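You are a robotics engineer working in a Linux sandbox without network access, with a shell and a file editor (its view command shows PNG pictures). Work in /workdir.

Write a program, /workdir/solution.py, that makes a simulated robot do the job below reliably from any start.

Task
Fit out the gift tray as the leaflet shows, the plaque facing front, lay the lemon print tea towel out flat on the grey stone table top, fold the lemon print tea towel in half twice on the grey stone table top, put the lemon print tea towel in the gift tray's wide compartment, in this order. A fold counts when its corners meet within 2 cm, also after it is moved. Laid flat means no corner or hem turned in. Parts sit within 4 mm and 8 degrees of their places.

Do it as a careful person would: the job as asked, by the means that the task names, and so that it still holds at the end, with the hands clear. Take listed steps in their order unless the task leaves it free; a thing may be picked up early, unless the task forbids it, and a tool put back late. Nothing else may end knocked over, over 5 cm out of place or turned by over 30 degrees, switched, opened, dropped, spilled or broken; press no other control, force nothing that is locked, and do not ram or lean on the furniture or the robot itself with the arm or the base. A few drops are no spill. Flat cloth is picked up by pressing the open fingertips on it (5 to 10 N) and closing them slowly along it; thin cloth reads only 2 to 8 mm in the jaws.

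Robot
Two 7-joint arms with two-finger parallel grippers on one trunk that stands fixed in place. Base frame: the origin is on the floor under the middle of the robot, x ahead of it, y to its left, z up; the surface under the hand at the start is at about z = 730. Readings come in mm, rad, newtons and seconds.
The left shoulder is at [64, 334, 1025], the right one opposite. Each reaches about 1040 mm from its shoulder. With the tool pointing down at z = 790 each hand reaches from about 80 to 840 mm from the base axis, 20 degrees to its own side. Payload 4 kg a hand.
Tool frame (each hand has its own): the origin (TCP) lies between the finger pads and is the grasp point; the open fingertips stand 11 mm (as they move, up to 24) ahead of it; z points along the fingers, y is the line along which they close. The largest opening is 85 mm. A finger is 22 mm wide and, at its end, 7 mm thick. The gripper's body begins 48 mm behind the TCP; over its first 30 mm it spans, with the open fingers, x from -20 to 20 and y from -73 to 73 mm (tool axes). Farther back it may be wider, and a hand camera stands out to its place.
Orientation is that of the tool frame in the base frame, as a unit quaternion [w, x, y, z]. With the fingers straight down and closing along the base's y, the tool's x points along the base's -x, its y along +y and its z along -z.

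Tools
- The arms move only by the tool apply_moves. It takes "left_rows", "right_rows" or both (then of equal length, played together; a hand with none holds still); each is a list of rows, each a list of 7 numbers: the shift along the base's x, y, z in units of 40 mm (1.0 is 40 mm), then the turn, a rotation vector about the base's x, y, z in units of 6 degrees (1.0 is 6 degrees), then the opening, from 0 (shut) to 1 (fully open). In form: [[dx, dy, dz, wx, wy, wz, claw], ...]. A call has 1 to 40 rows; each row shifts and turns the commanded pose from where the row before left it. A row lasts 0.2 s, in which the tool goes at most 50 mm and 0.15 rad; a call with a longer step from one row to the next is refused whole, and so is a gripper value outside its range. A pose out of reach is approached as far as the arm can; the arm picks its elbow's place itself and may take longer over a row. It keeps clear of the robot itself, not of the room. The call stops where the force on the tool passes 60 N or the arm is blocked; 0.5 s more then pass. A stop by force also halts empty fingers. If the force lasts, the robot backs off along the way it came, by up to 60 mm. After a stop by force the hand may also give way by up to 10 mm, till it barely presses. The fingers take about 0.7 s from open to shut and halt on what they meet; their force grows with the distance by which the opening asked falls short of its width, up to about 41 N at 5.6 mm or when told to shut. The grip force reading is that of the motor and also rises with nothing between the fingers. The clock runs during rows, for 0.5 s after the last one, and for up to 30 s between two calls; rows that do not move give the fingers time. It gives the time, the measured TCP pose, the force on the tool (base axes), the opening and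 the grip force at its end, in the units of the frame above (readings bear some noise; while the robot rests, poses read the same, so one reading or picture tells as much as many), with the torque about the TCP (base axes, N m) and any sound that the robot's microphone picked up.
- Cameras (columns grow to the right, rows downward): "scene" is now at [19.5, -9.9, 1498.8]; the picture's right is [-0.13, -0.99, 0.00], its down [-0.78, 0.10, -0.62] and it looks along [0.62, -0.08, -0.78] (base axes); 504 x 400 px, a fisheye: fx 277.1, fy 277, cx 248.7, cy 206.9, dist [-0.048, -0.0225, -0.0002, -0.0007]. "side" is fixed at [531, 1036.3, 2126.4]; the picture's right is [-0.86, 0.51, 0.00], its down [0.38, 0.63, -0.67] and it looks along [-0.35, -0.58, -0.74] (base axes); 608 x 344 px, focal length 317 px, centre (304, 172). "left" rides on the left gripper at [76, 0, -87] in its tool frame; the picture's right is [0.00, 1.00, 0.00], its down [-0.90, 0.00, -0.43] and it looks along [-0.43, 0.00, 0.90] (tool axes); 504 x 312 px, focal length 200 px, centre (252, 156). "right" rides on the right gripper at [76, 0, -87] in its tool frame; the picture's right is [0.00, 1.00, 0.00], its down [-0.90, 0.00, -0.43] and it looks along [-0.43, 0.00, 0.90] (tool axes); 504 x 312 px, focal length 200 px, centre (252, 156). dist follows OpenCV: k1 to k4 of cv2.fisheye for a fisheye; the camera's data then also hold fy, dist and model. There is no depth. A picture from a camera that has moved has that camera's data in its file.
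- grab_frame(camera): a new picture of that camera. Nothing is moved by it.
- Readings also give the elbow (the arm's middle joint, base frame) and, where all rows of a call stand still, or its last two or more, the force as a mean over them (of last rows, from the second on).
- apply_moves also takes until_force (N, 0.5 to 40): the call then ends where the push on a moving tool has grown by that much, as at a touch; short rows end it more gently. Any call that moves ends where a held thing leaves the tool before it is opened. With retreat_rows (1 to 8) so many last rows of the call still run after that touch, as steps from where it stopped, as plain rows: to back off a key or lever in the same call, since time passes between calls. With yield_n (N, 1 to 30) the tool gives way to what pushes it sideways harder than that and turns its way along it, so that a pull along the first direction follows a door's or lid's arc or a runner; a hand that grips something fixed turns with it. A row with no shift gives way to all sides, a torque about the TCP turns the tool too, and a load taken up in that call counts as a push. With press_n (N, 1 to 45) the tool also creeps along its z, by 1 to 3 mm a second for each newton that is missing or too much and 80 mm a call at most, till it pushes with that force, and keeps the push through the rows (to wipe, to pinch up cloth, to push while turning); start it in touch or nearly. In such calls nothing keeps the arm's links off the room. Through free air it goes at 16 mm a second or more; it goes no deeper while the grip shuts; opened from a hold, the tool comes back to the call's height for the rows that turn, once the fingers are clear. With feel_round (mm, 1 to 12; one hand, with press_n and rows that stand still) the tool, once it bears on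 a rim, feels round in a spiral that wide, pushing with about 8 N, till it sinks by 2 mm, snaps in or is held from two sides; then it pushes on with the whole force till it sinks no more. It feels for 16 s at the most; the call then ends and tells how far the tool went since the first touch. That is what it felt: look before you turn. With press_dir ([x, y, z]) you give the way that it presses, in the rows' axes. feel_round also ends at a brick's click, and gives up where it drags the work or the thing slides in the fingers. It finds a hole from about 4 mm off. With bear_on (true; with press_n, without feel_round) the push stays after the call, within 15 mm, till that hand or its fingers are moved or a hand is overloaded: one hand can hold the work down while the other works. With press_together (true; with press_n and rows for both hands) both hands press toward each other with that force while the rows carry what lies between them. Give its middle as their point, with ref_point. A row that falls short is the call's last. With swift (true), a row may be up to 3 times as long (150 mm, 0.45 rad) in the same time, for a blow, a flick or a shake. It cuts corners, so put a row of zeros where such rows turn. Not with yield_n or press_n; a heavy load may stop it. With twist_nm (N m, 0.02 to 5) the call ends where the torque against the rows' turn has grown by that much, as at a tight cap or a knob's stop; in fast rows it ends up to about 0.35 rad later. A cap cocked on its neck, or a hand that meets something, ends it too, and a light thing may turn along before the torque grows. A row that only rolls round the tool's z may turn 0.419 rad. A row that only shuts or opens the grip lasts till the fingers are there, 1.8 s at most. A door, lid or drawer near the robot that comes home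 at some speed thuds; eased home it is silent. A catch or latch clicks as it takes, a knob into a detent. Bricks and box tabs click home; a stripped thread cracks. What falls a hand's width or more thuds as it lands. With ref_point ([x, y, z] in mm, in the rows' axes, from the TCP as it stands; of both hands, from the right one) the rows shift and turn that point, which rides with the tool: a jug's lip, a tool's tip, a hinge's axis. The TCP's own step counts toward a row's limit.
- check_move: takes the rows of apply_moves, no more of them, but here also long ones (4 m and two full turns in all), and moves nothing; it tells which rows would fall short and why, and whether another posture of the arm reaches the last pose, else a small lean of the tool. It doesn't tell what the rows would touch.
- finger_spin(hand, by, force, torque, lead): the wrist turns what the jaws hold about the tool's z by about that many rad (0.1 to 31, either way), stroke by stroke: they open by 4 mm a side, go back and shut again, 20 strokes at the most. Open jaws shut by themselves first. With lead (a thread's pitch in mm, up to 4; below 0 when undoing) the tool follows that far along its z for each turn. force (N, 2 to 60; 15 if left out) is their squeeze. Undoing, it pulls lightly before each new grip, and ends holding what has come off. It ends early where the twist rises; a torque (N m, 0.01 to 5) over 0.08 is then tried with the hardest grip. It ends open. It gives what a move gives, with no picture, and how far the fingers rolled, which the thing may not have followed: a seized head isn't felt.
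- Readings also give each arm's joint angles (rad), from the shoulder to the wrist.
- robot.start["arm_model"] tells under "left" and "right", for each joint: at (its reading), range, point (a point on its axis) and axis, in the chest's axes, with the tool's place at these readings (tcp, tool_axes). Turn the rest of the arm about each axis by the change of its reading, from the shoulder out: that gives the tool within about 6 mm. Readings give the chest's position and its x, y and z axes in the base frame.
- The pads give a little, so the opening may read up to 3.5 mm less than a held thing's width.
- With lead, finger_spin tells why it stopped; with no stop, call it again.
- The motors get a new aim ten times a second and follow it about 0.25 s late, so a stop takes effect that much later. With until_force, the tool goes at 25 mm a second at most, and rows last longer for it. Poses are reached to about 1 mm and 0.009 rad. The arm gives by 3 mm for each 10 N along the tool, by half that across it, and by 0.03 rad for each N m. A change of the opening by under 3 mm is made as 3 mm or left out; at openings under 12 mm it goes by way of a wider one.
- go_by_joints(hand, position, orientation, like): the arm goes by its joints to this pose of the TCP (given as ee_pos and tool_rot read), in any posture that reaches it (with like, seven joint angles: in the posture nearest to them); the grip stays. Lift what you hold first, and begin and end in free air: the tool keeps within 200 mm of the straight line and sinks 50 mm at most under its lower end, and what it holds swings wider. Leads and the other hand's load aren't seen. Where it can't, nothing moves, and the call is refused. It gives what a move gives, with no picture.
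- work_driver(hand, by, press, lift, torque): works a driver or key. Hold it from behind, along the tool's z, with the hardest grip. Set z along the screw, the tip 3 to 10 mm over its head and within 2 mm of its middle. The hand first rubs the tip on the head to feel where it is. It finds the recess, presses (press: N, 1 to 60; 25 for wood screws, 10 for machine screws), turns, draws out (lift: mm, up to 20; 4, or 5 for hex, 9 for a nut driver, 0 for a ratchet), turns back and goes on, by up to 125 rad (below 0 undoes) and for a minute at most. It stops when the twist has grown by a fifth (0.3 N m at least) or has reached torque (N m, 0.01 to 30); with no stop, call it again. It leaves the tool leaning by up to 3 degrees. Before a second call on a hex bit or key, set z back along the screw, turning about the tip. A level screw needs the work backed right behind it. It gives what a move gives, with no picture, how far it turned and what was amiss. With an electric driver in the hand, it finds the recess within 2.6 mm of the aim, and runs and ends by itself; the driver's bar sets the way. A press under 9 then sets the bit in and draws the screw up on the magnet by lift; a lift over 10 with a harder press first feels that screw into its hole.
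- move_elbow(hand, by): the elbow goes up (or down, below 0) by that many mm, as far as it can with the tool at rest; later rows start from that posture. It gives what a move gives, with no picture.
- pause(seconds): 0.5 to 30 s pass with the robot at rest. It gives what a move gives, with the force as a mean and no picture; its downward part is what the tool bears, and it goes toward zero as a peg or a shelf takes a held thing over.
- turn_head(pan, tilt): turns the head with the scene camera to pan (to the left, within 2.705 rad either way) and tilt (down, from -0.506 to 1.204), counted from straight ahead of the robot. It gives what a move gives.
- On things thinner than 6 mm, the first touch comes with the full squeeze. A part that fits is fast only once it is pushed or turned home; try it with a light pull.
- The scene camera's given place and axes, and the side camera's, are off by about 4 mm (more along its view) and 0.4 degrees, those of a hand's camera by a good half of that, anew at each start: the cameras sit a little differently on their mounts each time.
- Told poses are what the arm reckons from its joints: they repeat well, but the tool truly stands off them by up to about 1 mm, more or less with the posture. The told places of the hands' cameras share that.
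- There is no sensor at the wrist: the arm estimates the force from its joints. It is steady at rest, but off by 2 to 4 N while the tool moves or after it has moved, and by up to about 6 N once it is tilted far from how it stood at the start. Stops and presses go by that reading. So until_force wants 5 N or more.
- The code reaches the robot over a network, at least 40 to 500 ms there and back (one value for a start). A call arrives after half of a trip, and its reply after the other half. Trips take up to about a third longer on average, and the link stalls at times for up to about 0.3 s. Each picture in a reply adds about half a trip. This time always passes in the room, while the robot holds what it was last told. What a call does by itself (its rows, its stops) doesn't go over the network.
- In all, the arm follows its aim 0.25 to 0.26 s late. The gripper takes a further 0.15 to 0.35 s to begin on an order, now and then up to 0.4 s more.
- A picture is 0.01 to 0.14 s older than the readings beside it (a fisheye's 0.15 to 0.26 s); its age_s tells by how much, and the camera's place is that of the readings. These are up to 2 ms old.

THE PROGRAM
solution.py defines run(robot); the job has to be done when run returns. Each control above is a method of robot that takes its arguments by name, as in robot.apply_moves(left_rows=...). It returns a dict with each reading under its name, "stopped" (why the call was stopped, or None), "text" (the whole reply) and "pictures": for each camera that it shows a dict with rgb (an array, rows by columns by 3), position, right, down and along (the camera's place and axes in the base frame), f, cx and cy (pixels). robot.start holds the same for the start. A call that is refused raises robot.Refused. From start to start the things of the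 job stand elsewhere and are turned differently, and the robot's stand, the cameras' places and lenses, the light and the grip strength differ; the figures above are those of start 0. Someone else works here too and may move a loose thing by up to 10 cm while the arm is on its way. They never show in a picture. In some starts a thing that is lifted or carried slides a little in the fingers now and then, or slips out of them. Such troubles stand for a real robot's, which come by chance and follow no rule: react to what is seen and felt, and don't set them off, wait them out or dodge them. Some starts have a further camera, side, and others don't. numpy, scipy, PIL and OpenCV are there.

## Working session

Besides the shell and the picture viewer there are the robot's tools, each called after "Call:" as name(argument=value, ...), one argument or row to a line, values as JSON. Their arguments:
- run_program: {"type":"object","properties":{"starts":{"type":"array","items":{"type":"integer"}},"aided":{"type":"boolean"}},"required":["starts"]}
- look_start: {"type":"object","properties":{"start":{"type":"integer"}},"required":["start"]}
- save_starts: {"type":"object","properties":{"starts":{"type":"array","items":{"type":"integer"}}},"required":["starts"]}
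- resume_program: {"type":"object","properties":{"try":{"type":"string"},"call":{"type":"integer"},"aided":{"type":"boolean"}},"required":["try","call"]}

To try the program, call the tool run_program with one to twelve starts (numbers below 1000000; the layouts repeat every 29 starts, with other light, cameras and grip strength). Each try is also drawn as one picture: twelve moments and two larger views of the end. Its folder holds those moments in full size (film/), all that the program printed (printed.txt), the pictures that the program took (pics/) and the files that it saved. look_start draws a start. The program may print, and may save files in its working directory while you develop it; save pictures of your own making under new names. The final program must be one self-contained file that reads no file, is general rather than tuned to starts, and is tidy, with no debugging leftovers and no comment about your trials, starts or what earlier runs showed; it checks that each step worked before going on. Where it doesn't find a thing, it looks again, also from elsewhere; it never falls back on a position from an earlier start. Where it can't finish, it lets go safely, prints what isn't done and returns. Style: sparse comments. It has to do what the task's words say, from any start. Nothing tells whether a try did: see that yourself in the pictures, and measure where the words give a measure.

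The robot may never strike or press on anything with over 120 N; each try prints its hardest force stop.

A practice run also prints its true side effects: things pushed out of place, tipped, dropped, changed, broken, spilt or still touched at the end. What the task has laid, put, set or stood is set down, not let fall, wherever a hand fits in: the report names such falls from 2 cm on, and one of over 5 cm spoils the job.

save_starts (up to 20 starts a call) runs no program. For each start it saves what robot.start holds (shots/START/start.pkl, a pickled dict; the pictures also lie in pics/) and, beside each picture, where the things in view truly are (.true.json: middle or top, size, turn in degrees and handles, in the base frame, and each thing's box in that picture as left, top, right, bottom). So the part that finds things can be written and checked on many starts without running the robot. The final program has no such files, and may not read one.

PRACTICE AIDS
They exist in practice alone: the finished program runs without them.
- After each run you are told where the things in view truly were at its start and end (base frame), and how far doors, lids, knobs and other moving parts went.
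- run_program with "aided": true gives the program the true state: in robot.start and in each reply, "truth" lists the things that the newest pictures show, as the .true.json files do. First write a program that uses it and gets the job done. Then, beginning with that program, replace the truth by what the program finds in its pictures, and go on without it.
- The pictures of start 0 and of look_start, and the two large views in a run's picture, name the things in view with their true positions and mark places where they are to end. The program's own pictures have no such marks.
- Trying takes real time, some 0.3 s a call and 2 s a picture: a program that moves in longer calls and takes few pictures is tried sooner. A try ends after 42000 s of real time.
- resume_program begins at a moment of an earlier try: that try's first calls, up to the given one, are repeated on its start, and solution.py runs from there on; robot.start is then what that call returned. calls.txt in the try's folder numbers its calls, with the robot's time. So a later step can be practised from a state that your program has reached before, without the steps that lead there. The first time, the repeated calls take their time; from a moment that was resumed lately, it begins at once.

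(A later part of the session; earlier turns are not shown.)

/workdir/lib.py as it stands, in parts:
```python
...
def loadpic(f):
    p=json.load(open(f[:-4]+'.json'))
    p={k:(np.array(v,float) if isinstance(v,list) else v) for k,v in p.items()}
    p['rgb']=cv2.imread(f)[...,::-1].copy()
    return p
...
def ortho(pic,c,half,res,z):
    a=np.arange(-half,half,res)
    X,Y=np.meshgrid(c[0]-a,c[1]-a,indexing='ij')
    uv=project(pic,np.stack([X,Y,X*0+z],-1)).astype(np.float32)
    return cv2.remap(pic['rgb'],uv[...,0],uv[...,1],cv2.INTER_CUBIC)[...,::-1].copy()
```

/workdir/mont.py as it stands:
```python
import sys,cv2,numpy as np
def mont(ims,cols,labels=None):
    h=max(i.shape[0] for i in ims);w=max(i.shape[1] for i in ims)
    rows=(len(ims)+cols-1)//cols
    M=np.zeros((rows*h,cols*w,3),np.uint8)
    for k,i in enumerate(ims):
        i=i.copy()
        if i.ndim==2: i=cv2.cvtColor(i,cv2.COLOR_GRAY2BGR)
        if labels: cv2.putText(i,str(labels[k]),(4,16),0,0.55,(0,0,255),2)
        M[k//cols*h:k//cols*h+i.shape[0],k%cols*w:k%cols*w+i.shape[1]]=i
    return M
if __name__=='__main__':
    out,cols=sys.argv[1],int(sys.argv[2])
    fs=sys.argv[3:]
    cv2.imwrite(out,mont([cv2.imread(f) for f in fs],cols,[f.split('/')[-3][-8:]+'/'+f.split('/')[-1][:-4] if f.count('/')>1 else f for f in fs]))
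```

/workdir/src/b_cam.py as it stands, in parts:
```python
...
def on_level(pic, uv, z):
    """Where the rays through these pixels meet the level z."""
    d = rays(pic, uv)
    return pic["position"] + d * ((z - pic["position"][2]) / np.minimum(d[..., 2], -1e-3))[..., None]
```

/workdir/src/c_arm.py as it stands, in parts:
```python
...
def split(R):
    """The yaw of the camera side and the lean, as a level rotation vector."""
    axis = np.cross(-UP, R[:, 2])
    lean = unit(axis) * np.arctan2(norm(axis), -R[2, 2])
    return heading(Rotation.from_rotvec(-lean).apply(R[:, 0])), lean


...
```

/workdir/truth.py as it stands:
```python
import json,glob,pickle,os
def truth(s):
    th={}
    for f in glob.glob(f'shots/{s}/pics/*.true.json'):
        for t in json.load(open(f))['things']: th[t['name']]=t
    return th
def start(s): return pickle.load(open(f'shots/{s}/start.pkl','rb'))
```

View /workdir/v/a.png

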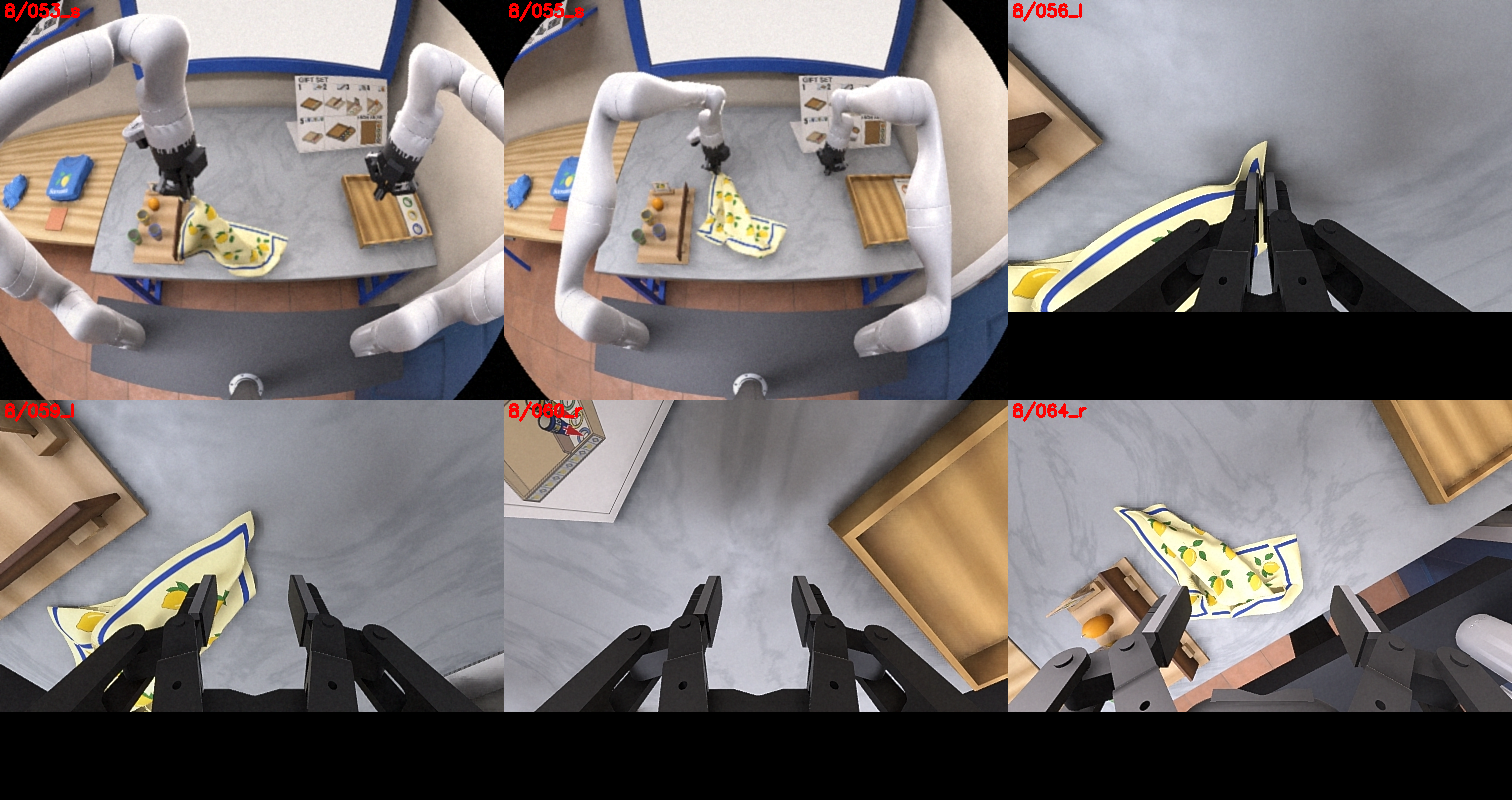

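```bash
cd /workdir; ls; cat src/a_rig.py src/b_cam.py
```

```text
base0.py
exp_head.py
iktest.py
lib.py
mont.py
pics
runs
shots
show.py
solution.py
src
start0
summ.py
summ.txt
truth.py
v
import numpy as np
import cv2
from scipy import ndimage
from scipy.optimize import least_squares, minimize
from scipy.spatial.transform import Rotation

HANDS = ("left", "right")
JAW = 85.0
CAMERA_AT = np.array([76.0, 0.0, -87.0])
UP = np.array([0.0, 0.0, 1.0])


class Trouble(Exception):
    pass


class Slipped(Trouble):
    pass


def unit(v):
    v = np.asarray(v, float)
    return v / max(np.linalg.norm(v), 1e-9)


def norm(v):
    return float(np.linalg.norm(v))


def wrap(a):
    return (a + 180.0) % 360.0 - 180.0


def heading(v):
    return float(np.degrees(np.arctan2(v[1], v[0])))


def direction(yaw):
    return np.array([np.cos(np.radians(yaw)), np.sin(np.radians(yaw)), 0.0])


def at(p, z):
    return np.array([p[0], p[1], z], float)


def turn(axis, degrees):
    return Rotation.from_rotvec(unit(axis) * np.radians(degrees)).as_matrix()


def rotvec(R):
    return Rotation.from_matrix(R).as_rotvec()


def tool(yaw, pitch=0.0, roll=0.0):
    """Fingers down, camera side toward yaw; pitch swings the fingertips toward the camera side."""
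    down = np.diag([1.0, -1.0, -1.0])
    return turn(UP, yaw) @ turn([0, 1, 0], -pitch) @ turn([1, 0, 0], roll) @ down


class Rig:
    """The robot, with its newest readings and the poses that were last commanded."""

    def __init__(self, robot):
        self.robot = robot
        self.now = dict(robot.start)
        self.aim = {h: self.pose(h) for h in HANDS}
        self.claw = {h: float(np.clip(self.width(h) / JAW, 0, 1)) for h in HANDS}

    def call(self, name, **args):
        reply = getattr(self.robot, name)(**args)
        self.now.update(reply)
        self.reply = reply
        return reply

    def pos(self, h):
        return np.array(self.now[h + "_ee_pos"], float)

    def rot(self, h):
        w, x, y, z = self.now[h + "_tool_rot"]
        return Rotation.from_quat([x, y, z, w]).as_matrix()

    def pose(self, h):
        return self.pos(h), self.rot(h)

    def width(self, h):
        return float(self.now[h + "_gripper_width"])

    def force(self, h):
        return np.array(self.now[h + "_contact_force"], float)

    def joints(self, h):
        return np.array(self.now[h + "_joint angles"], float)

    def play(self, tracks, **options):
        """Plays equally long lists of (position, rotation, claw), one entry a row."""
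        n = len(next(iter(tracks.values())))
        for i in range(0, n, 40):
            rows = {}
            for h, track in tracks.items():
                p0, R0 = self.aim[h]
                rows[h + "_rows"] = []
                for p, R, claw in track[i:i + 40]:
                    row = [*((p - p0) / 40), *(np.degrees(rotvec(R @ R0.T)) / 6), np.clip(claw, 0, 1)]
                    rows[h + "_rows"].append([round(float(v), 5) for v in row])
                    p0, R0 = p, R
                self.aim[h], self.claw[h] = (p0, R0), claw
            reply = self.call("apply_moves", **rows, **options)
            stopped = reply["stopped"] or ("out of reach" if "out of reach" in reply["text"] else None)
            if stopped or "press_n" in options or "yield_n" in options:
                for h in tracks:
                    self.aim[h] = self.pose(h)
            if stopped:
                return stopped
        return None

    def move(self, goals, step=45.0, swing=8.0, **options):
        """Moves one or both hands through equally many waypoints (position, rotation[, claw])."""
        tracks = {h: [] for h in goals}
        last = {h: (*self.aim[h], self.claw[h]) for h in goals}
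        for k in range(len(next(iter(goals.values())))):
            legs, n = {}, 1
            for h, way in goals.items():
                p0, R0, c0 = last[h]
                p = p0 if way[k][0] is None else np.asarray(way[k][0], float)
                R = R0 if way[k][1] is None else way[k][1]
                c = way[k][2] if len(way[k]) > 2 else c0
                w = rotvec(R @ R0.T)
                n = max(n, int(np.ceil(norm(p - p0) / step)), int(np.ceil(np.degrees(norm(w)) / swing)))
                legs[h], last[h] = (p0, R0, p, w, c), (p, R, c)
            for h, (p0, R0, p, w, c) in legs.items():
                for t in np.arange(1, n + 1) / n:
                    tracks[h].append((p0 + t * (p - p0), Rotation.from_rotvec(t * w).as_matrix() @ R0, c))
        return self.play(tracks, **options)

    def go(self, h, p=None, R=None, claw=None, **options):
        return self.move({h: [(p, R, self.claw[h] if claw is None else claw)]}, **options)

    def grip(self, hands, opening, rows=1, **options):
        hands = [hands] if isinstance(hands, str) else hands
        return self.play({h: [(*self.aim[h], c) for c in np.linspace(self.claw[h], opening / JAW, rows + 1)[1:]]
                          for h in hands}, **options)

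    def frame(self, camera):
        return self.call("grab_frame", camera=camera)["pictures"][camera]


def project(pic, points):
    """Pixels of base-frame points; far outside the picture for those behind the camera."""
    d = np.asarray(points, float) - pic["position"]
    x, y, z = d @ pic["right"], d @ pic["down"], d @ pic["along"]
    if pic.get("model") == "fisheye":
        r = np.hypot(x, y) + 1e-9
        t = np.arctan2(r, z)
        k = pic["dist"]
        s = t * (1 + k[0] * t ** 2 + k[1] * t ** 4 + k[2] * t ** 6 + k[3] * t ** 8) / r
        seen = t < 1.05
    else:
        s = 1 / np.maximum(z, 1e-3)
        seen = z > 5
    uv = np.stack([pic["cx"] + pic["f"] * s * x, pic["cy"] + pic.get("fy", pic["f"]) * s * y], -1) - 0.5
    return np.where(seen[..., None], uv, -1e4)


def rays(pic, uv):
    uv = np.asarray(uv, float) + 0.5
    x, y = (uv[..., 0] - pic["cx"]) / pic["f"], (uv[..., 1] - pic["cy"]) / pic.get("fy", pic["f"])
    if pic.get("model") == "fisheye":
        r = np.hypot(x, y) + 1e-9
        k, t = pic["dist"], r
        for _ in range(12):
            t = np.minimum(r / (1 + k[0] * t ** 2 + k[1] * t ** 4 + k[2] * t ** 6 + k[3] * t ** 8), 1.4)
        x, y = x * np.tan(t) / r, y * np.tan(t) / r
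    return x[..., None] * pic["right"] + y[..., None] * pic["down"] + pic["along"]


def on_level(pic, uv, z):
    """Where the rays through these pixels meet the level z."""
    d = rays(pic, uv)
    return pic["position"] + d * ((z - pic["position"][2]) / np.minimum(d[..., 2], -1e-3))[..., None]
```

```bash
cd /workdir; cat src/c_arm.py src/d_motion.py; cat exp_head.py; cat lib.py; cat show.py; nproc; free -g
```

```text
UPPER_ARM, FOREARM, HAND_LENGTH = 421.0, 314.0, 310.0


class Place:
    """A level frame: an origin and a heading."""

    def __init__(self, origin, yaw):
        self.origin, self.yaw = np.array(origin, float), float(wrap(yaw))
        self.R = turn(UP, self.yaw)

    def out(self, points):
        return np.asarray(points, float) @ self.R.T + self.origin

    def into(self, points):
        return (np.asarray(points, float) - self.origin) @ self.R


def box(place, low, high):
    """Signed distance to a box given in a frame."""
    middle, half = (np.add(low, high)) / 2, (np.subtract(high, low)) / 2

    def distance(points):
        d = np.abs(place.into(points) - middle) - half
        return np.linalg.norm(np.maximum(d, 0), axis=-1) + np.minimum(d.max(-1), 0)
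    return distance


def post(foot, radius, height):
    """Signed distance to an upright cylinder."""
    def distance(points):
        d = points - foot
        d = np.stack([np.hypot(d[..., 0], d[..., 1]) - radius, d[..., 2] - height], -1)
        return np.linalg.norm(np.maximum(d, 0), axis=-1) + np.minimum(d.max(-1), 0)
    return distance


def tip_ahead(opening):
    return 11 + 13.5 * np.sqrt(max(1 - (opening / JAW) ** 2.2, 0))


def hand_balls(opening):
    """Spheres (x, y, z, radius) that cover a hand, in its tool frame."""
    w, tip = opening / 2, tip_ahead(opening)
    half = [(x, w + 3.5, tip - z, 3.5) for x in (-7.5, 0, 7.5) for z in (3.5, 11, 19)]
    half += [(x, w + 7, tip - 30, 7) for x in (-6, 6)] + [(x, w + 10, tip - 45, 12) for x in (-7, 7)]
    knuckle = 52 + opening * 0.11
    half += [(x, (w + 10 + knuckle) / 2, tip - 60, 12) for x in (-8, 8)]
    half += [(x, y, z, 12) for x in (-8, 8) for y in (knuckle, 30) for z in (-60, -78)] + [(58, 26, -160, 20)]
    balls = half + [(x, -y, z, r) for x, y, z, r in half]
    balls += [(0, 0, -66, 18), (0, 0, -105, 39), (0, 0, -135, 40), (78, 0, -100, 22), (55, 0, -115, 18)]
    return np.array(balls + [(0, 0, z, 48) for z in (-170, -205, -240, -275, -310)])


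def split(R):
    """The yaw of the camera side and the lean, as a level rotation vector."""
    axis = np.cross(-UP, R[:, 2])
    lean = unit(axis) * np.arctan2(norm(axis), -R[2, 2])
    return heading(Rotation.from_rotvec(-lean).apply(R[:, 0])), lean


def joined(yaw, lean):
    return Rotation.from_rotvec(lean).as_matrix() @ tool(yaw)


class Arm:
    """What one arm can reach with its elbow up."""

    def __init__(self, hand, start):
        points = np.array(start["arm_model"][hand]["point"]) + start["chest position"]
        self.hand, self.shoulder = hand, at(points[0], points[1][2])

    def azimuth(self, p):
        return heading(p - self.shoulder)

    def elbow(self, wrist):
        line = wrist - self.shoulder
        d = np.clip(norm(line), 120, UPPER_ARM + FOREARM - 0.1)
        along = (d * d + UPPER_ARM ** 2 - FOREARM ** 2) / (2 * d)
        line = unit(line)
        return self.shoulder + along * line + np.sqrt(UPPER_ARM ** 2 - along ** 2) * unit(UP - line * line[2])

    def strain(self, p, R):
        """0 for an easy pose; from 1 on, a joint is too near its end."""
        wrist = p - HAND_LENGTH * R[:, 2]
        fore = unit(wrist - self.elbow(wrist))
        bend = np.degrees(np.arccos(np.clip(fore @ R[:, 2], -1, 1)))
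        side = direction(self.azimuth(wrist) + 90)
        hinge = unit(np.cross(fore, R[:, 2]) + 0.1 * side)
        hinge = hinge if hinge @ side > 0 else -hinge
        twist = np.degrees(np.arccos(np.clip(hinge @ side, -1, 1)))
        roll = np.degrees(np.arccos(np.clip(-hinge @ R[:, 1], -1, 1)))
        d = norm(wrist - self.shoulder)
        radius = norm((wrist - self.shoulder)[:2])
        return max(0, (d - 685) / 35, (315 - d) / 45, (220 - radius) / 70, (bend - 95) / 14, (roll - 135) / 28,
                   (twist - 55) / 35)

    def balls(self, p, R, opening):
        hand = hand_balls(opening)
        wrist = p - HAND_LENGTH * R[:, 2]
        elbow = self.elbow(wrist)
        links = np.vstack([np.linspace(wrist, elbow, 6)[1:], np.linspace(elbow, self.shoulder, 7)[1:]])
        return np.vstack([hand[:, :3] @ R.T + p, links]), np.r_[hand[:, 3], np.full(len(links), 55.0)]

    def eased(self, p, R, axis=None, most=80):
        """R, leant no more than is needed to reach p with ease."""
        axis = direction(self.azimuth(p) - 90) if axis is None else axis
        leans = sorted(np.arange(-most, most + 1, 2), key=abs)
        best = (np.inf, R)
        for degrees in leans:
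            leant = turn(axis, degrees) @ R
            strain = self.strain(p, leant)
            if strain < 0.5:
                return leant
            best = min(best, (strain, leant), key=lambda b: b[0])
        return best[1]

    def between(self, a, b):
        """Poses from a to b that keep the wrist off the shoulder and the last joint off its end."""
        ends = []
        for p, R in (a, b):
            yaw, lean = split(R)
            wrist = p - HAND_LENGTH * R[:, 2]
            ends.append(np.r_[wrist[:2], p[2], lean, wrap(yaw - self.azimuth(wrist))])
        least = min(330, *(norm(e[:2] - self.shoulder[:2]) for e in ends))
        n = int(max(norm(ends[1][:3] - ends[0][:3]) / 60, abs(ends[1][6] - ends[0][6]) / 30,
                    norm(ends[1][3:6] - ends[0][3:6]) / 0.3)) + 1
        poses = []
        for t in np.arange(1, n) / n:
            e = ends[0] + t * (ends[1] - ends[0])
            out = at(e[:2] - self.shoulder[:2], 0)
            wrist = self.shoulder + unit(out) * max(norm(out), least + (330 - least) * np.sin(np.pi * t))
            R = joined(e[6] + heading(out), e[3:6])
            poses.append((at(wrist + HAND_LENGTH * R[:, 2], e[2]), R))
        return poses + [b]


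class Mover(Rig):
    """Moves that mind the arms' reach and the room."""

    def __init__(self, robot):
        super().__init__(robot)
        self.arm = {h: Arm(h, robot.start) for h in HANDS}
        self.table = None
        self.solids = {}

    def clearance(self, h, p, R, opening, skip=()):
        points, radii = self.arm[h].balls(p, R, opening)
        gaps = [(distance(points) - radii).min() for name, group in self.solids.items() if name not in skip
                for distance in group]
        return min(gaps, default=100.0)

    def apart(self, poses):
        (a, ra), (b, rb) = (self.arm[h].balls(*poses[h], 50) for h in HANDS)
        return float((np.linalg.norm(a[:, None] - b[None], axis=-1) - ra[:, None] - rb[None]).min())

    def cost(self, h, p, R, opening, skip=(), rises=(0,), room=12.0):
        """Infinite for a pose out of reach or in collision; small for an easy one with room around it."""
        strain = max(self.arm[h].strain(p + rise * UP, R) for rise in rises)
        if strain >= 1:
            return np.inf
        gap = min(self.clearance(h, p + rise * UP, R, opening, skip) for rise in rises)
        return np.inf if gap < 1 else strain ** 2 + 3 * max(0, 1 - gap / room) ** 2

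    def there(self, h, p, R, mm=6.0, degrees=3.0):
        return norm(self.pos(h) - p) < mm and np.degrees(norm(rotvec(R @ self.rot(h).T))) < degrees

    def raise_elbow(self, h):
        p, R = self.pose(h)
        top = self.arm[h].elbow(p - HAND_LENGTH * R[:, 2])
        elbow = np.array(self.now[h + "_elbow"])
        if norm(top - elbow) > 60:
            self.call("move_elbow", hand=h, by=float(max(top[2] - elbow[2], 0) + 10))

    def route(self, h, p, R, height):
        p0, R0 = self.aim[h]
        a, b = (at(p0, max(p0[2], height)), R0), (at(p, max(p[2], height)), R)
        return [a] + self.arm[h].between(a, b) + [(np.asarray(p, float), R)]

    def travel(self, h, p, R, height=0.0, opening=None, step=45.0):
        """Goes to a pose by way of the given height."""
        for attempt in range(3):
            claw = self.claw[h] if opening is None else opening / JAW
            way = [(q, S, claw) for q, S in self.route(h, p, R, height)]
            way[0] = way[0][:2]
            stopped = self.move({h: way}, step=step)
            if self.there(h, p, R):
                return self.raise_elbow(h)
            if stopped and "left the tool" in stopped:
                raise Slipped(h)
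            self.aim[h] = self.pose(h)
            back = unit(at(self.arm[h].shoulder + [420, 0, 0] - self.pos(h), 0))
            self.go(h, self.pos(h) + 25 * back + [0, 0, 20 if self.pos(h)[2] < 1000 else -20])
            self.raise_elbow(h)
        raise Trouble(f"the {h} hand does not get to {np.round(p)}")

    def touch(self, h, p, force=6.0):
        """Moves toward p till something is met; tells whether it was."""
        stopped = self.go(h, p, until_force=force)
        if stopped and "left the tool" in stopped:
            raise Slipped(h)
        return bool(stopped)

    def view_pose(self, h, target, distance, yaws=None, pitch=15.0):
        """A pose whose camera has the target in the part of the picture that the fingers leave free."""
        arm, best = self.arm[h], (np.inf, None)
        base = arm.azimuth(target)
        for yaw in base + np.arange(-150, 151, 30) if yaws is None else yaws:
            for extra in (0, -15, 15, 30, 45):
                R = tool(yaw, pitch + extra)
                p = target - distance * (R @ unit([-0.22, 0, 1])) - R @ CAMERA_AT
                cost = self.cost(h, p, R, JAW, room=35) + abs(extra) / 25
                cost += np.degrees(norm(rotvec(R @ self.aim[h][1].T))) / 250
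                best = min(best, (cost, (p, R)), key=lambda b: b[0])
        if best[1] is None:
            raise Trouble(f"no view of {np.round(target)} for the {h} hand")
        return best[1]

    def look(self, h, target, distance, yaws=None, pitch=15.0, opening=JAW):
        p, R = self.view_pose(h, np.asarray(target, float), distance, yaws, pitch)
        self.travel(h, p, R, min(p[2], 880), opening)
        return self.frame(h)

    def park(self, h):
        side = 1 if h == "left" else -1
        arm = self.arm[h]
        p = at(arm.shoulder + 430 * direction(20 * side), 1080)
        if self.table is not None:
            inside = self.table.into(p)
            p = self.table.out([inside[0], max(inside[1], -440), inside[2]])
        self.travel(h, p, tool(arm.azimuth(p)), 880)
import time,pickle
LOG=[]
_call=Rig.call
OUT=open('out.txt','w')
def P(*a): print(*a,file=OUT,flush=True)
def call(self,name,**a):
    t=time.time(); r=_call(self,name,**a)
    LOG.append((name,a,{k:v for k,v in r.items() if k!='pictures'},time.time()-t))
    pickle.dump(LOG,open('log.pkl','wb'))
    odd=[l[:170] for l in r['text'].split('\n') if 'short' in l or ('stopped' in l and 'as was asked' not in l)]
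    if odd and name!='check_move': P('  !',len(LOG),odd)
    return r
Rig.call=call
def thing(g,n):
    for t in g.now['truth']:
        if n in t['name']: return t
def tw(g): return thing(g,'towel')
def cor(g): return np.array(tw(g)['own_corners'])
T0=time.time()
def say(g,m):
    P('%s c=%d t=%.0f r=%.0f'%(m,len(LOG),g.now['time'],time.time()-T0),(g.table.into(cor(g))).round().astype(int).tolist(),tw(g)['lies_open'],g.width('left'),g.width('right'))
def setup(robot):
    g=Mover(robot); g.reply=robot.start
    T=thing(g,'table'); yaw=T['yaw']-90
    g.table=Place(at(T['top'],730)-390*direction(yaw),yaw)
    g.solids['room']=[box(g.table,(-2000,-1500,-800),(2000,-590,2000))]
    g.key=int(T['top'][1])
    return g
def tipz(R): return 730+24*-R[2,2]+11*abs(R[2,0])
def pinch_rot(g,h,p,ridge,spread=30):
    best=(1e9,None)
    for d in range(-spread,spread+1,10):
        for f in (0,180):
            R0=tool(ridge+d+f); R=g.arm[h].eased(at(p,790),R0,R0[:,1],56)
            c=g.arm[h].strain(at(p,790),R)+abs(d)/60+(1+R[2,2])*2+(5 if R[2,0]<-0.45 else 0)+np.degrees(norm(rotvec(R@g.aim[h][1].T)))/400
            best=min(best,(c,R),key=lambda b:b[0])
    return best[1]
def pinch(g,h,p,R,opening=50,rows=3,n=7):
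    g.travel(h,at(p,tipz(R)+12),R,800,opening)
    g.touch(h,at(p,tipz(R)-16))
    g.grip(h,0,rows=rows,press_n=n)
def carry(g,ways,step=35):
    go={}
    for h,way in ways.items():
        go[h]=[]; yaw=split(g.aim[h][1])[0]
        for q in way:
            q,y=q if isinstance(q,tuple) else (q,None)
            yaw=yaw if y is None else y
            go[h].append((q,g.arm[h].eased(q,tool(yaw))))
    return g.move(go,step=step)
def bis(g,i):
    c=cor(g); return unit(unit(at(c[(i+1)%4]-c[i],0))+unit(at(c[(i-1)%4]-c[i],0)))
def release(g,hs,opening=46,up=70):
    g.grip(hs,opening,rows=2)
    g.move({h:[(g.aim[h][0]+[0,0,up],None)] for h in hs},step=25)
import glob,json,pickle,os,sys
exec(''.join(open(f).read() for f in sorted(glob.glob('/workdir/src/[a-y]_*.py'))))
from mont import mont
from truth import truth,start
def loadpic(f):
    p=json.load(open(f[:-4]+'.json'))
    p={k:(np.array(v,float) if isinstance(v,list) else v) for k,v in p.items()}
    p['rgb']=cv2.imread(f)[...,::-1].copy()
    return p
def lastrun(k=-1): return sorted(glob.glob('/workdir/runs/*'),key=lambda f:int(os.path.basename(f).split('_')[0]))[k]
def ortho(pic,c,half,res,z):
    a=np.arange(-half,half,res)
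    X,Y=np.meshgrid(c[0]-a,c[1]-a,indexing='ij')
    uv=project(pic,np.stack([X,Y,X*0+z],-1)).astype(np.float32)
    return cv2.remap(pic['rgb'],uv[...,0],uv[...,1],cv2.INTER_CUBIC)[...,::-1].copy()
import sys,glob,cv2
from mont import mont
n,cols,scale=sys.argv[1],int(sys.argv[2]),float(sys.argv[3])
pat=sys.argv[4] if len(sys.argv)>4 else '*'
fs=[f for d in sorted(glob.glob(f'runs/{n}*')) for f in sorted(glob.glob(f'{d}/pics/{pat}.png')) if '/000_' not in f]
ims=[cv2.resize(cv2.imread(f),None,fx=scale,fy=scale,interpolation=cv2.INTER_AREA) for f in fs]
cv2.imwrite('v/a.png',mont(ims,cols,[f.split('/')[1].split('start')[1]+'/'+f.split('/')[-1][:5] for f in fs]))
2
               total        used        free      shared  buff/cache   available
Mem:               3           0           3           0           0           3
Swap:              0           0           0
```

View /workdir/start0/pics/000_scene.png

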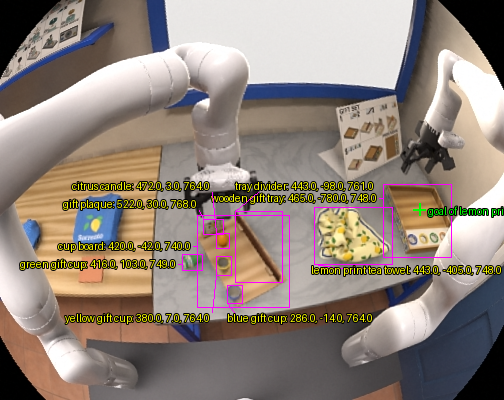

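```bash
cd /workdir; cat solution.py | sed -n '/^def run/,$p'; ls runs; ls runs/003*/pics | head -80; python3 -c "
from truth import *
import json
t=truth(1)
for k,v in t.items(): print(k, json.dumps(v)[:600])
"
```

```text
def run(robot):
    g=setup(robot); W=lambda *p:g.table.out(p); az=lambda h,p:g.arm[h].azimuth(p)
    g.claw={h:0 for h in HANDS}
    g.move({'left':[(W(90,170,30),None)],'right':[(W(90,-200,30),None)]})
    release(g,HANDS); say(g,'rel')
    for h,i in (('left',2),('right',3)):
        d=bis(g,i); p=cor(g)[i]+32*d
        pinch(g,h,p,pinch_rot(g,h,p,heading(d),10),44); say(g,'pinch')
    yl,yr=[split(g.aim[h][1])[0] for h in HANDS]; P(yl,yr)
    carry(g,{'left':[W(270,190,100),W(60,200,340)],'right':[W(270,-200,100),W(60,-200,340)]}); say(g,'hang'); g.frame('scene')
    carry(g,{'left':[W(90,200,290),W(300,200,70),W(370,200,32),W(380,200,27)],'right':[W(90,-200,290),W(300,-200,70),W(370,-200,32),W(380,-200,27)]},25); say(g,'drape'); g.frame('scene')
    g.frame('left')
    release(g,HANDS); say(g,'rel'); g.frame('left'); g.frame('right')
    g.park('left'); g.look('right',W(250,0,0),400); say(g,'end')
003_start1
004_start1
005_start13
005_start23
005_start9
006_start0
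006_start1
006_start11
006_start13
006_start14
006_start20
006_start6
006_start8
007_start0
007_start11
007_start6
007_start8
008_start8
000_left.json
000_left.png
000_right.json
000_right.png
000_scene.json
000_scene.png
000_side.json
000_side.png
002_right.json
002_right.png
004_right.json
004_right.png
007_right.json
007_right.png
009_right.json
009_right.png
012_right.json
012_right.png
016_right.json
016_right.png
018_right.json
018_right.png
020_right.json
020_right.png
023_right.json
023_right.png
025_left.json
025_left.png
027_left.json
027_left.png
030_left.json
030_left.png
033_left.json
033_left.png
wooden gift tray {"name": "wooden gift tray", "centre": [509.0, -490.0, 748.0], "size": [300.0, 276.0, 36.0], "yaw": 166.0, "tilt": 0, "foot_top_z": [730.0, 766.0]}
tray divider {"name": "tray divider", "centre": [460.0, 176.0, 761.0], "size": [6.0, 266.0, 46.0], "yaw": -71.0, "tilt": 0, "foot_top_z": [738.0, 784.0], "box": [206, 0, 267, 160]}
blue gift cup {"name": "blue gift cup", "centre": [479.0, 233.0, 764.0], "size": [41.0, 40.0, 52.0], "yaw": 126.0, "tilt": 0, "foot_top_z": [738.0, 790.0], "box": [262, 82, 290, 111]}
yellow gift cup {"name": "yellow gift cup", "centre": [493.0, 328.0, 764.0], "size": [41.0, 40.0, 52.0], "yaw": -86.0, "tilt": 0, "foot_top_z": [738.0, 790.0], "box": [319, 91, 353, 120]}
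green gift cup {"name": "green gift cup", "centre": [313.0, 215.0, 764.0], "size": [41.0, 40.0, 52.0], "yaw": -147.0, "tilt": 0, "foot_top_z": [738.0, 790.0]}
citrus candle {"name": "citrus candle", "centre": [374.0, 284.0, 764.0], "size": [39.0, 39.0, 53.0], "yaw": -24.0, "tilt": 0, "foot_top_z": [738.0, 791.0], "box": [300, 0, 331, 32]}
gift plaque {"name": "gift plaque", "centre": [546.0, 300.0, 768.0], "size": [60.0, 4.0, 60.0], "yaw": -71.0, "tilt": 0, "foot_top_z": [738.0, 798.0], "box": [292, 125, 336, 148]}
lemon print tea towel {"name": "lemon print tea towel", "centre": [486.0, -84.0, 749.0], "corners": [[427.0, 23.0, 731.0], [383.0, -227.0, 731.0], [622.0, -195.0, 732.0], [565.0, 2.0, 748.0]], "top_z": 798.0, "own_corners": [[571.0, -56.0, 731.0], [427.0, 23.0, 731.0], [437.0, -220.0, 731.0], [622.0, -195.0, 732.0]], "lies_open": 0.34, "box": [0, 19, 152, 166]}
grey stone table top {"name": "grey stone table top", "top": [637.0, -68.0, 730.0], "size": [1180.0, 780.0], "yaw": 93.0}
gift tray's wide compartment {"name": "gift tray's wide compartment", "top": [554.0, -501.0, 736.0], "size": [190.0, 256.0], "yaw": 166.0}
cup board {"name": "cup board", "centre": [440.0, 233.0, 740.0], "size": [170.0, 280.0, 20.0], "yaw": -71.0, "tilt": 0, "foot_top_z": [730.0, 750.0], "box": [193, 0, 339, 156]}
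gift tray leaflet {"name": "gift tray leaflet", "centre": [826.0, -336.0, 863.0], "size": [420.0, 193.0, 265.0], "yaw": -80.0, "tilt": 0, "foot_top_z": [730.0, 995.0], "box": [0, 194, 122, 312]}
```

```bash
cd /workdir; python3 - <<'E'
import cv2
from mont import mont
fs=['016_right','018_right','020_right','023_right','025_left','027_left','030_left','033_left']
ims=[cv2.imread(f'runs/003_start1/pics/{f}.png') for f in fs]
cv2.imwrite('v/a.png',mont(ims,3,fs))
E
```

```text
(no output)
```

View /workdir/v/a.png

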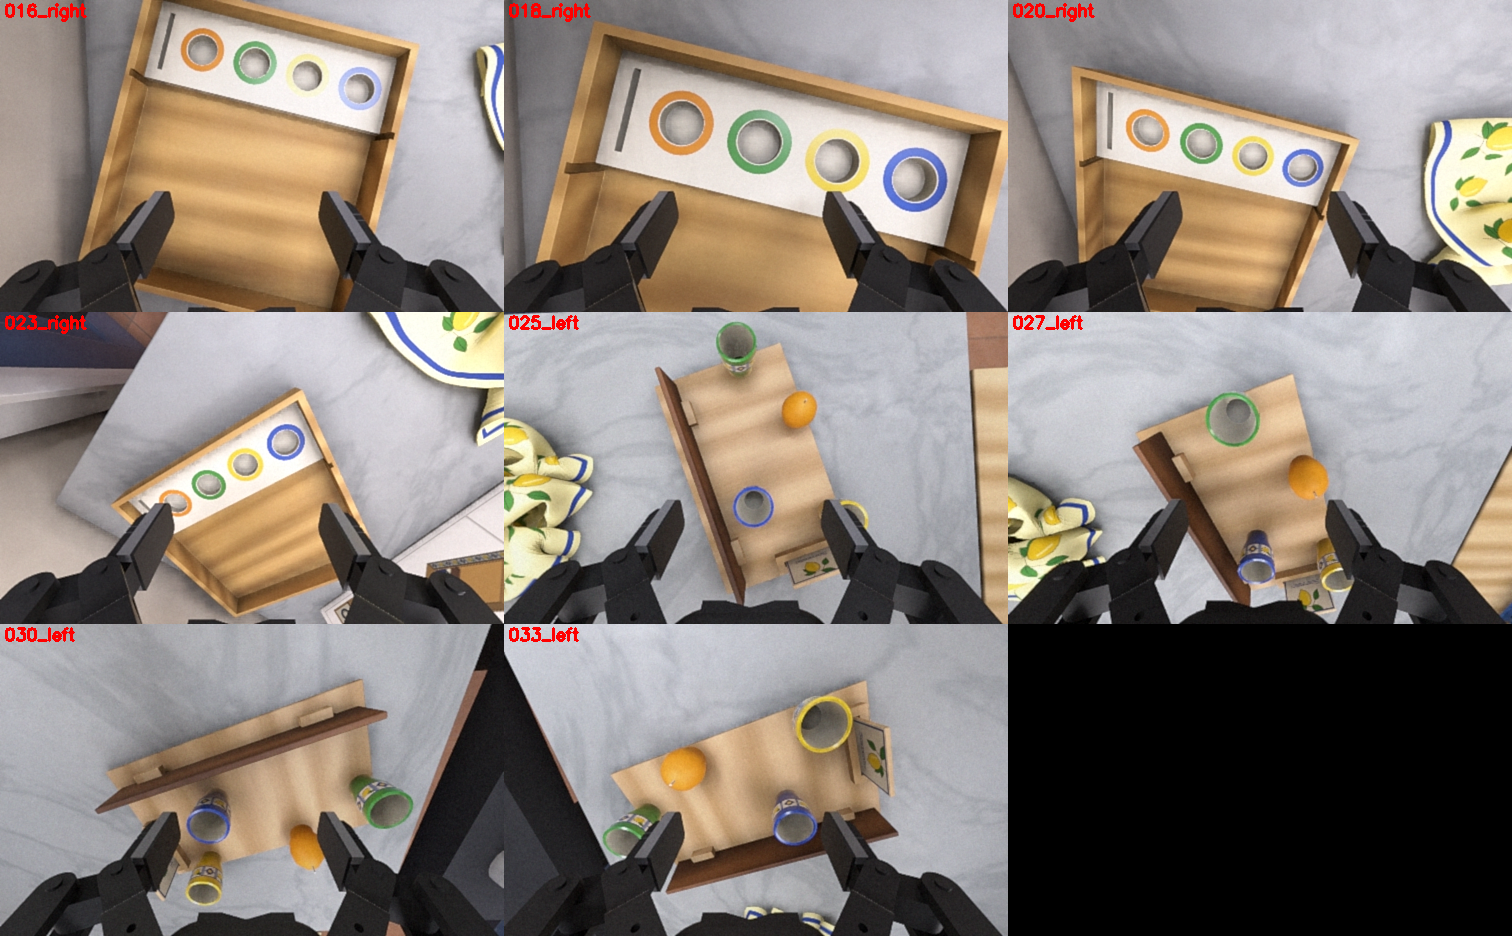

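```bash
cd /workdir; python3 show.py 007 6 0.5 '*_right'; ls runs/007_start8/pics runs/008_start8/pics | tr '\n' ' '; cat runs/008_start8/out.txt; cat runs/007_start8/out.txt
```

```text
runs/007_start8/pics: 000_left.json 000_left.png 000_right.json 000_right.png 000_scene.json 000_scene.png 000_side.json 000_side.png 017_right.json 017_right.png 024_scene.json 024_scene.png 029_left.json 029_left.png 036_scene.json 036_scene.png 039_scene.json 039_scene.png  runs/008_start8/pics: 053_scene.json 053_scene.png 055_scene.json 055_scene.png 056_left.json 056_left.png 059_left.json 059_left.png 060_right.json 060_right.png 064_right.json 064_right.png rel c=3 t=97 r=539 [[116, -237, 4], [180, 154, 2], [287, 211, 1], [288, -221, 1]] 0.73 45.4 46.4
pinch c=6 t=104 r=564 [[118, -237, 4], [194, 152, 2], [294, 208, 11], [290, -215, 1]] 0.7 2.6 46.4
pinch c=9 t=111 r=623 [[136, -238, 4], [193, 152, 2], [293, 210, 11], [311, -203, 2]] 0.66 2.6 0.0
61.02399875463194 -39.26140455161686
hang c=10 t=115 r=647 [[138, 11, 3], [-29, 286, 86], [80, 226, 323], [201, 195, 1]] 0.35 2.6 0.0
drape c=12 t=120 r=683 [[182, 22, 5], [127, 198, 4], [400, 227, 11], [247, 211, 1]] 0.34 2.6 0.0
rel c=16 t=125 r=709 [[182, 22, 5], [118, 202, 4], [396, 229, 8], [247, 211, 1]] 0.35 46.4 46.1
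end c=21 t=135 r=728 [[182, 22, 5], [118, 202, 4], [396, 229, 8], [247, 211, 1]] 0.35 46.4 85.1
pinched c=5 t=28 r=76 [[259, 21, 1], [113, 100, 1], [108, -130, 0], [308, -45, 1]] 0.3 85.1 3.2
hang c=6 t=33 r=107 [[475, 132, 131], [508, 168, 293], [486, 102, 466], [525, 83, 226]] 0.08 85.1 2.9
laid c=10 t=44 r=157 [[350, 133, 2], [241, 73, 1], [36, -138, 1], [345, -31, 1]] 0.44 85.1 85.1
pinched 0 c=13 t=57 r=222 [[353, 132, 15], [241, 73, 1], [36, -138, 1], [345, -30, 1]] 0.42 85.1 3.8
hang c=14 t=61 r=250 [[354, 167, 596], [388, 133, 154], [315, 102, 57], [378, 135, 294]] 0.09 85.1 2.6
tip c=16 t=67 r=282 [[359, -362, 292], [395, -146, 1], [308, -52, 1], [227, -362, 31]] 0.26 85.1 2.6
pinched L c=21 t=83 r=386 [[359, -362, 292], [399, -142, 1], [312, -51, 9], [247, -357, 27]] 0.25 1.6 2.6
stretch c=22 t=87 r=407 [[409, -228, 311], [398, 162, 231], [399, 233, 106], [319, -164, 51]] 0.13 1.6 2.9
drape c=24 t=92 r=435 [[119, -203, 32], [172, 159, 2], [285, 215, 1], [288, -221, 1]] 0.73 1.6 2.6
```

View /workdir/v/a.png

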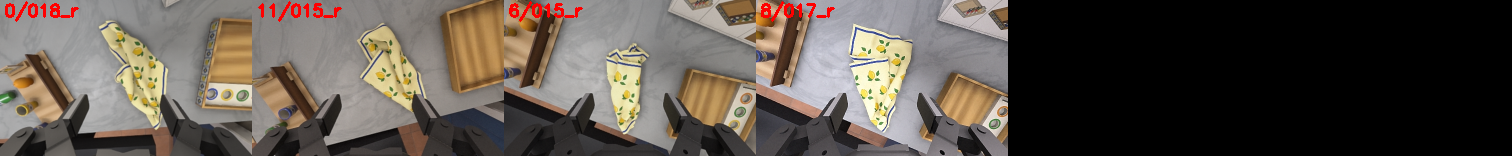

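```bash
cd /workdir; python3 - <<'E'
from lib import *
ims=[];lab=[]
import glob
for d in sorted(glob.glob('runs/00[67]*')):
    fs=[f for f in sorted(glob.glob(d+'/pics/*_right.png')) if '/000_' not in f]
    for f in fs[:2]:
        p=loadpic(f)
        c=on_level(p,[252,190],730)
        ims.append(ortho(p,c,300,2.4,735)); lab.append(d[5:8]+'/'+d.split('start')[1]+'/'+f[-13:-10])
print(len(ims))
cv2.imwrite('v/a.png',mont(ims,6,lab))
E
```

```text
18
```

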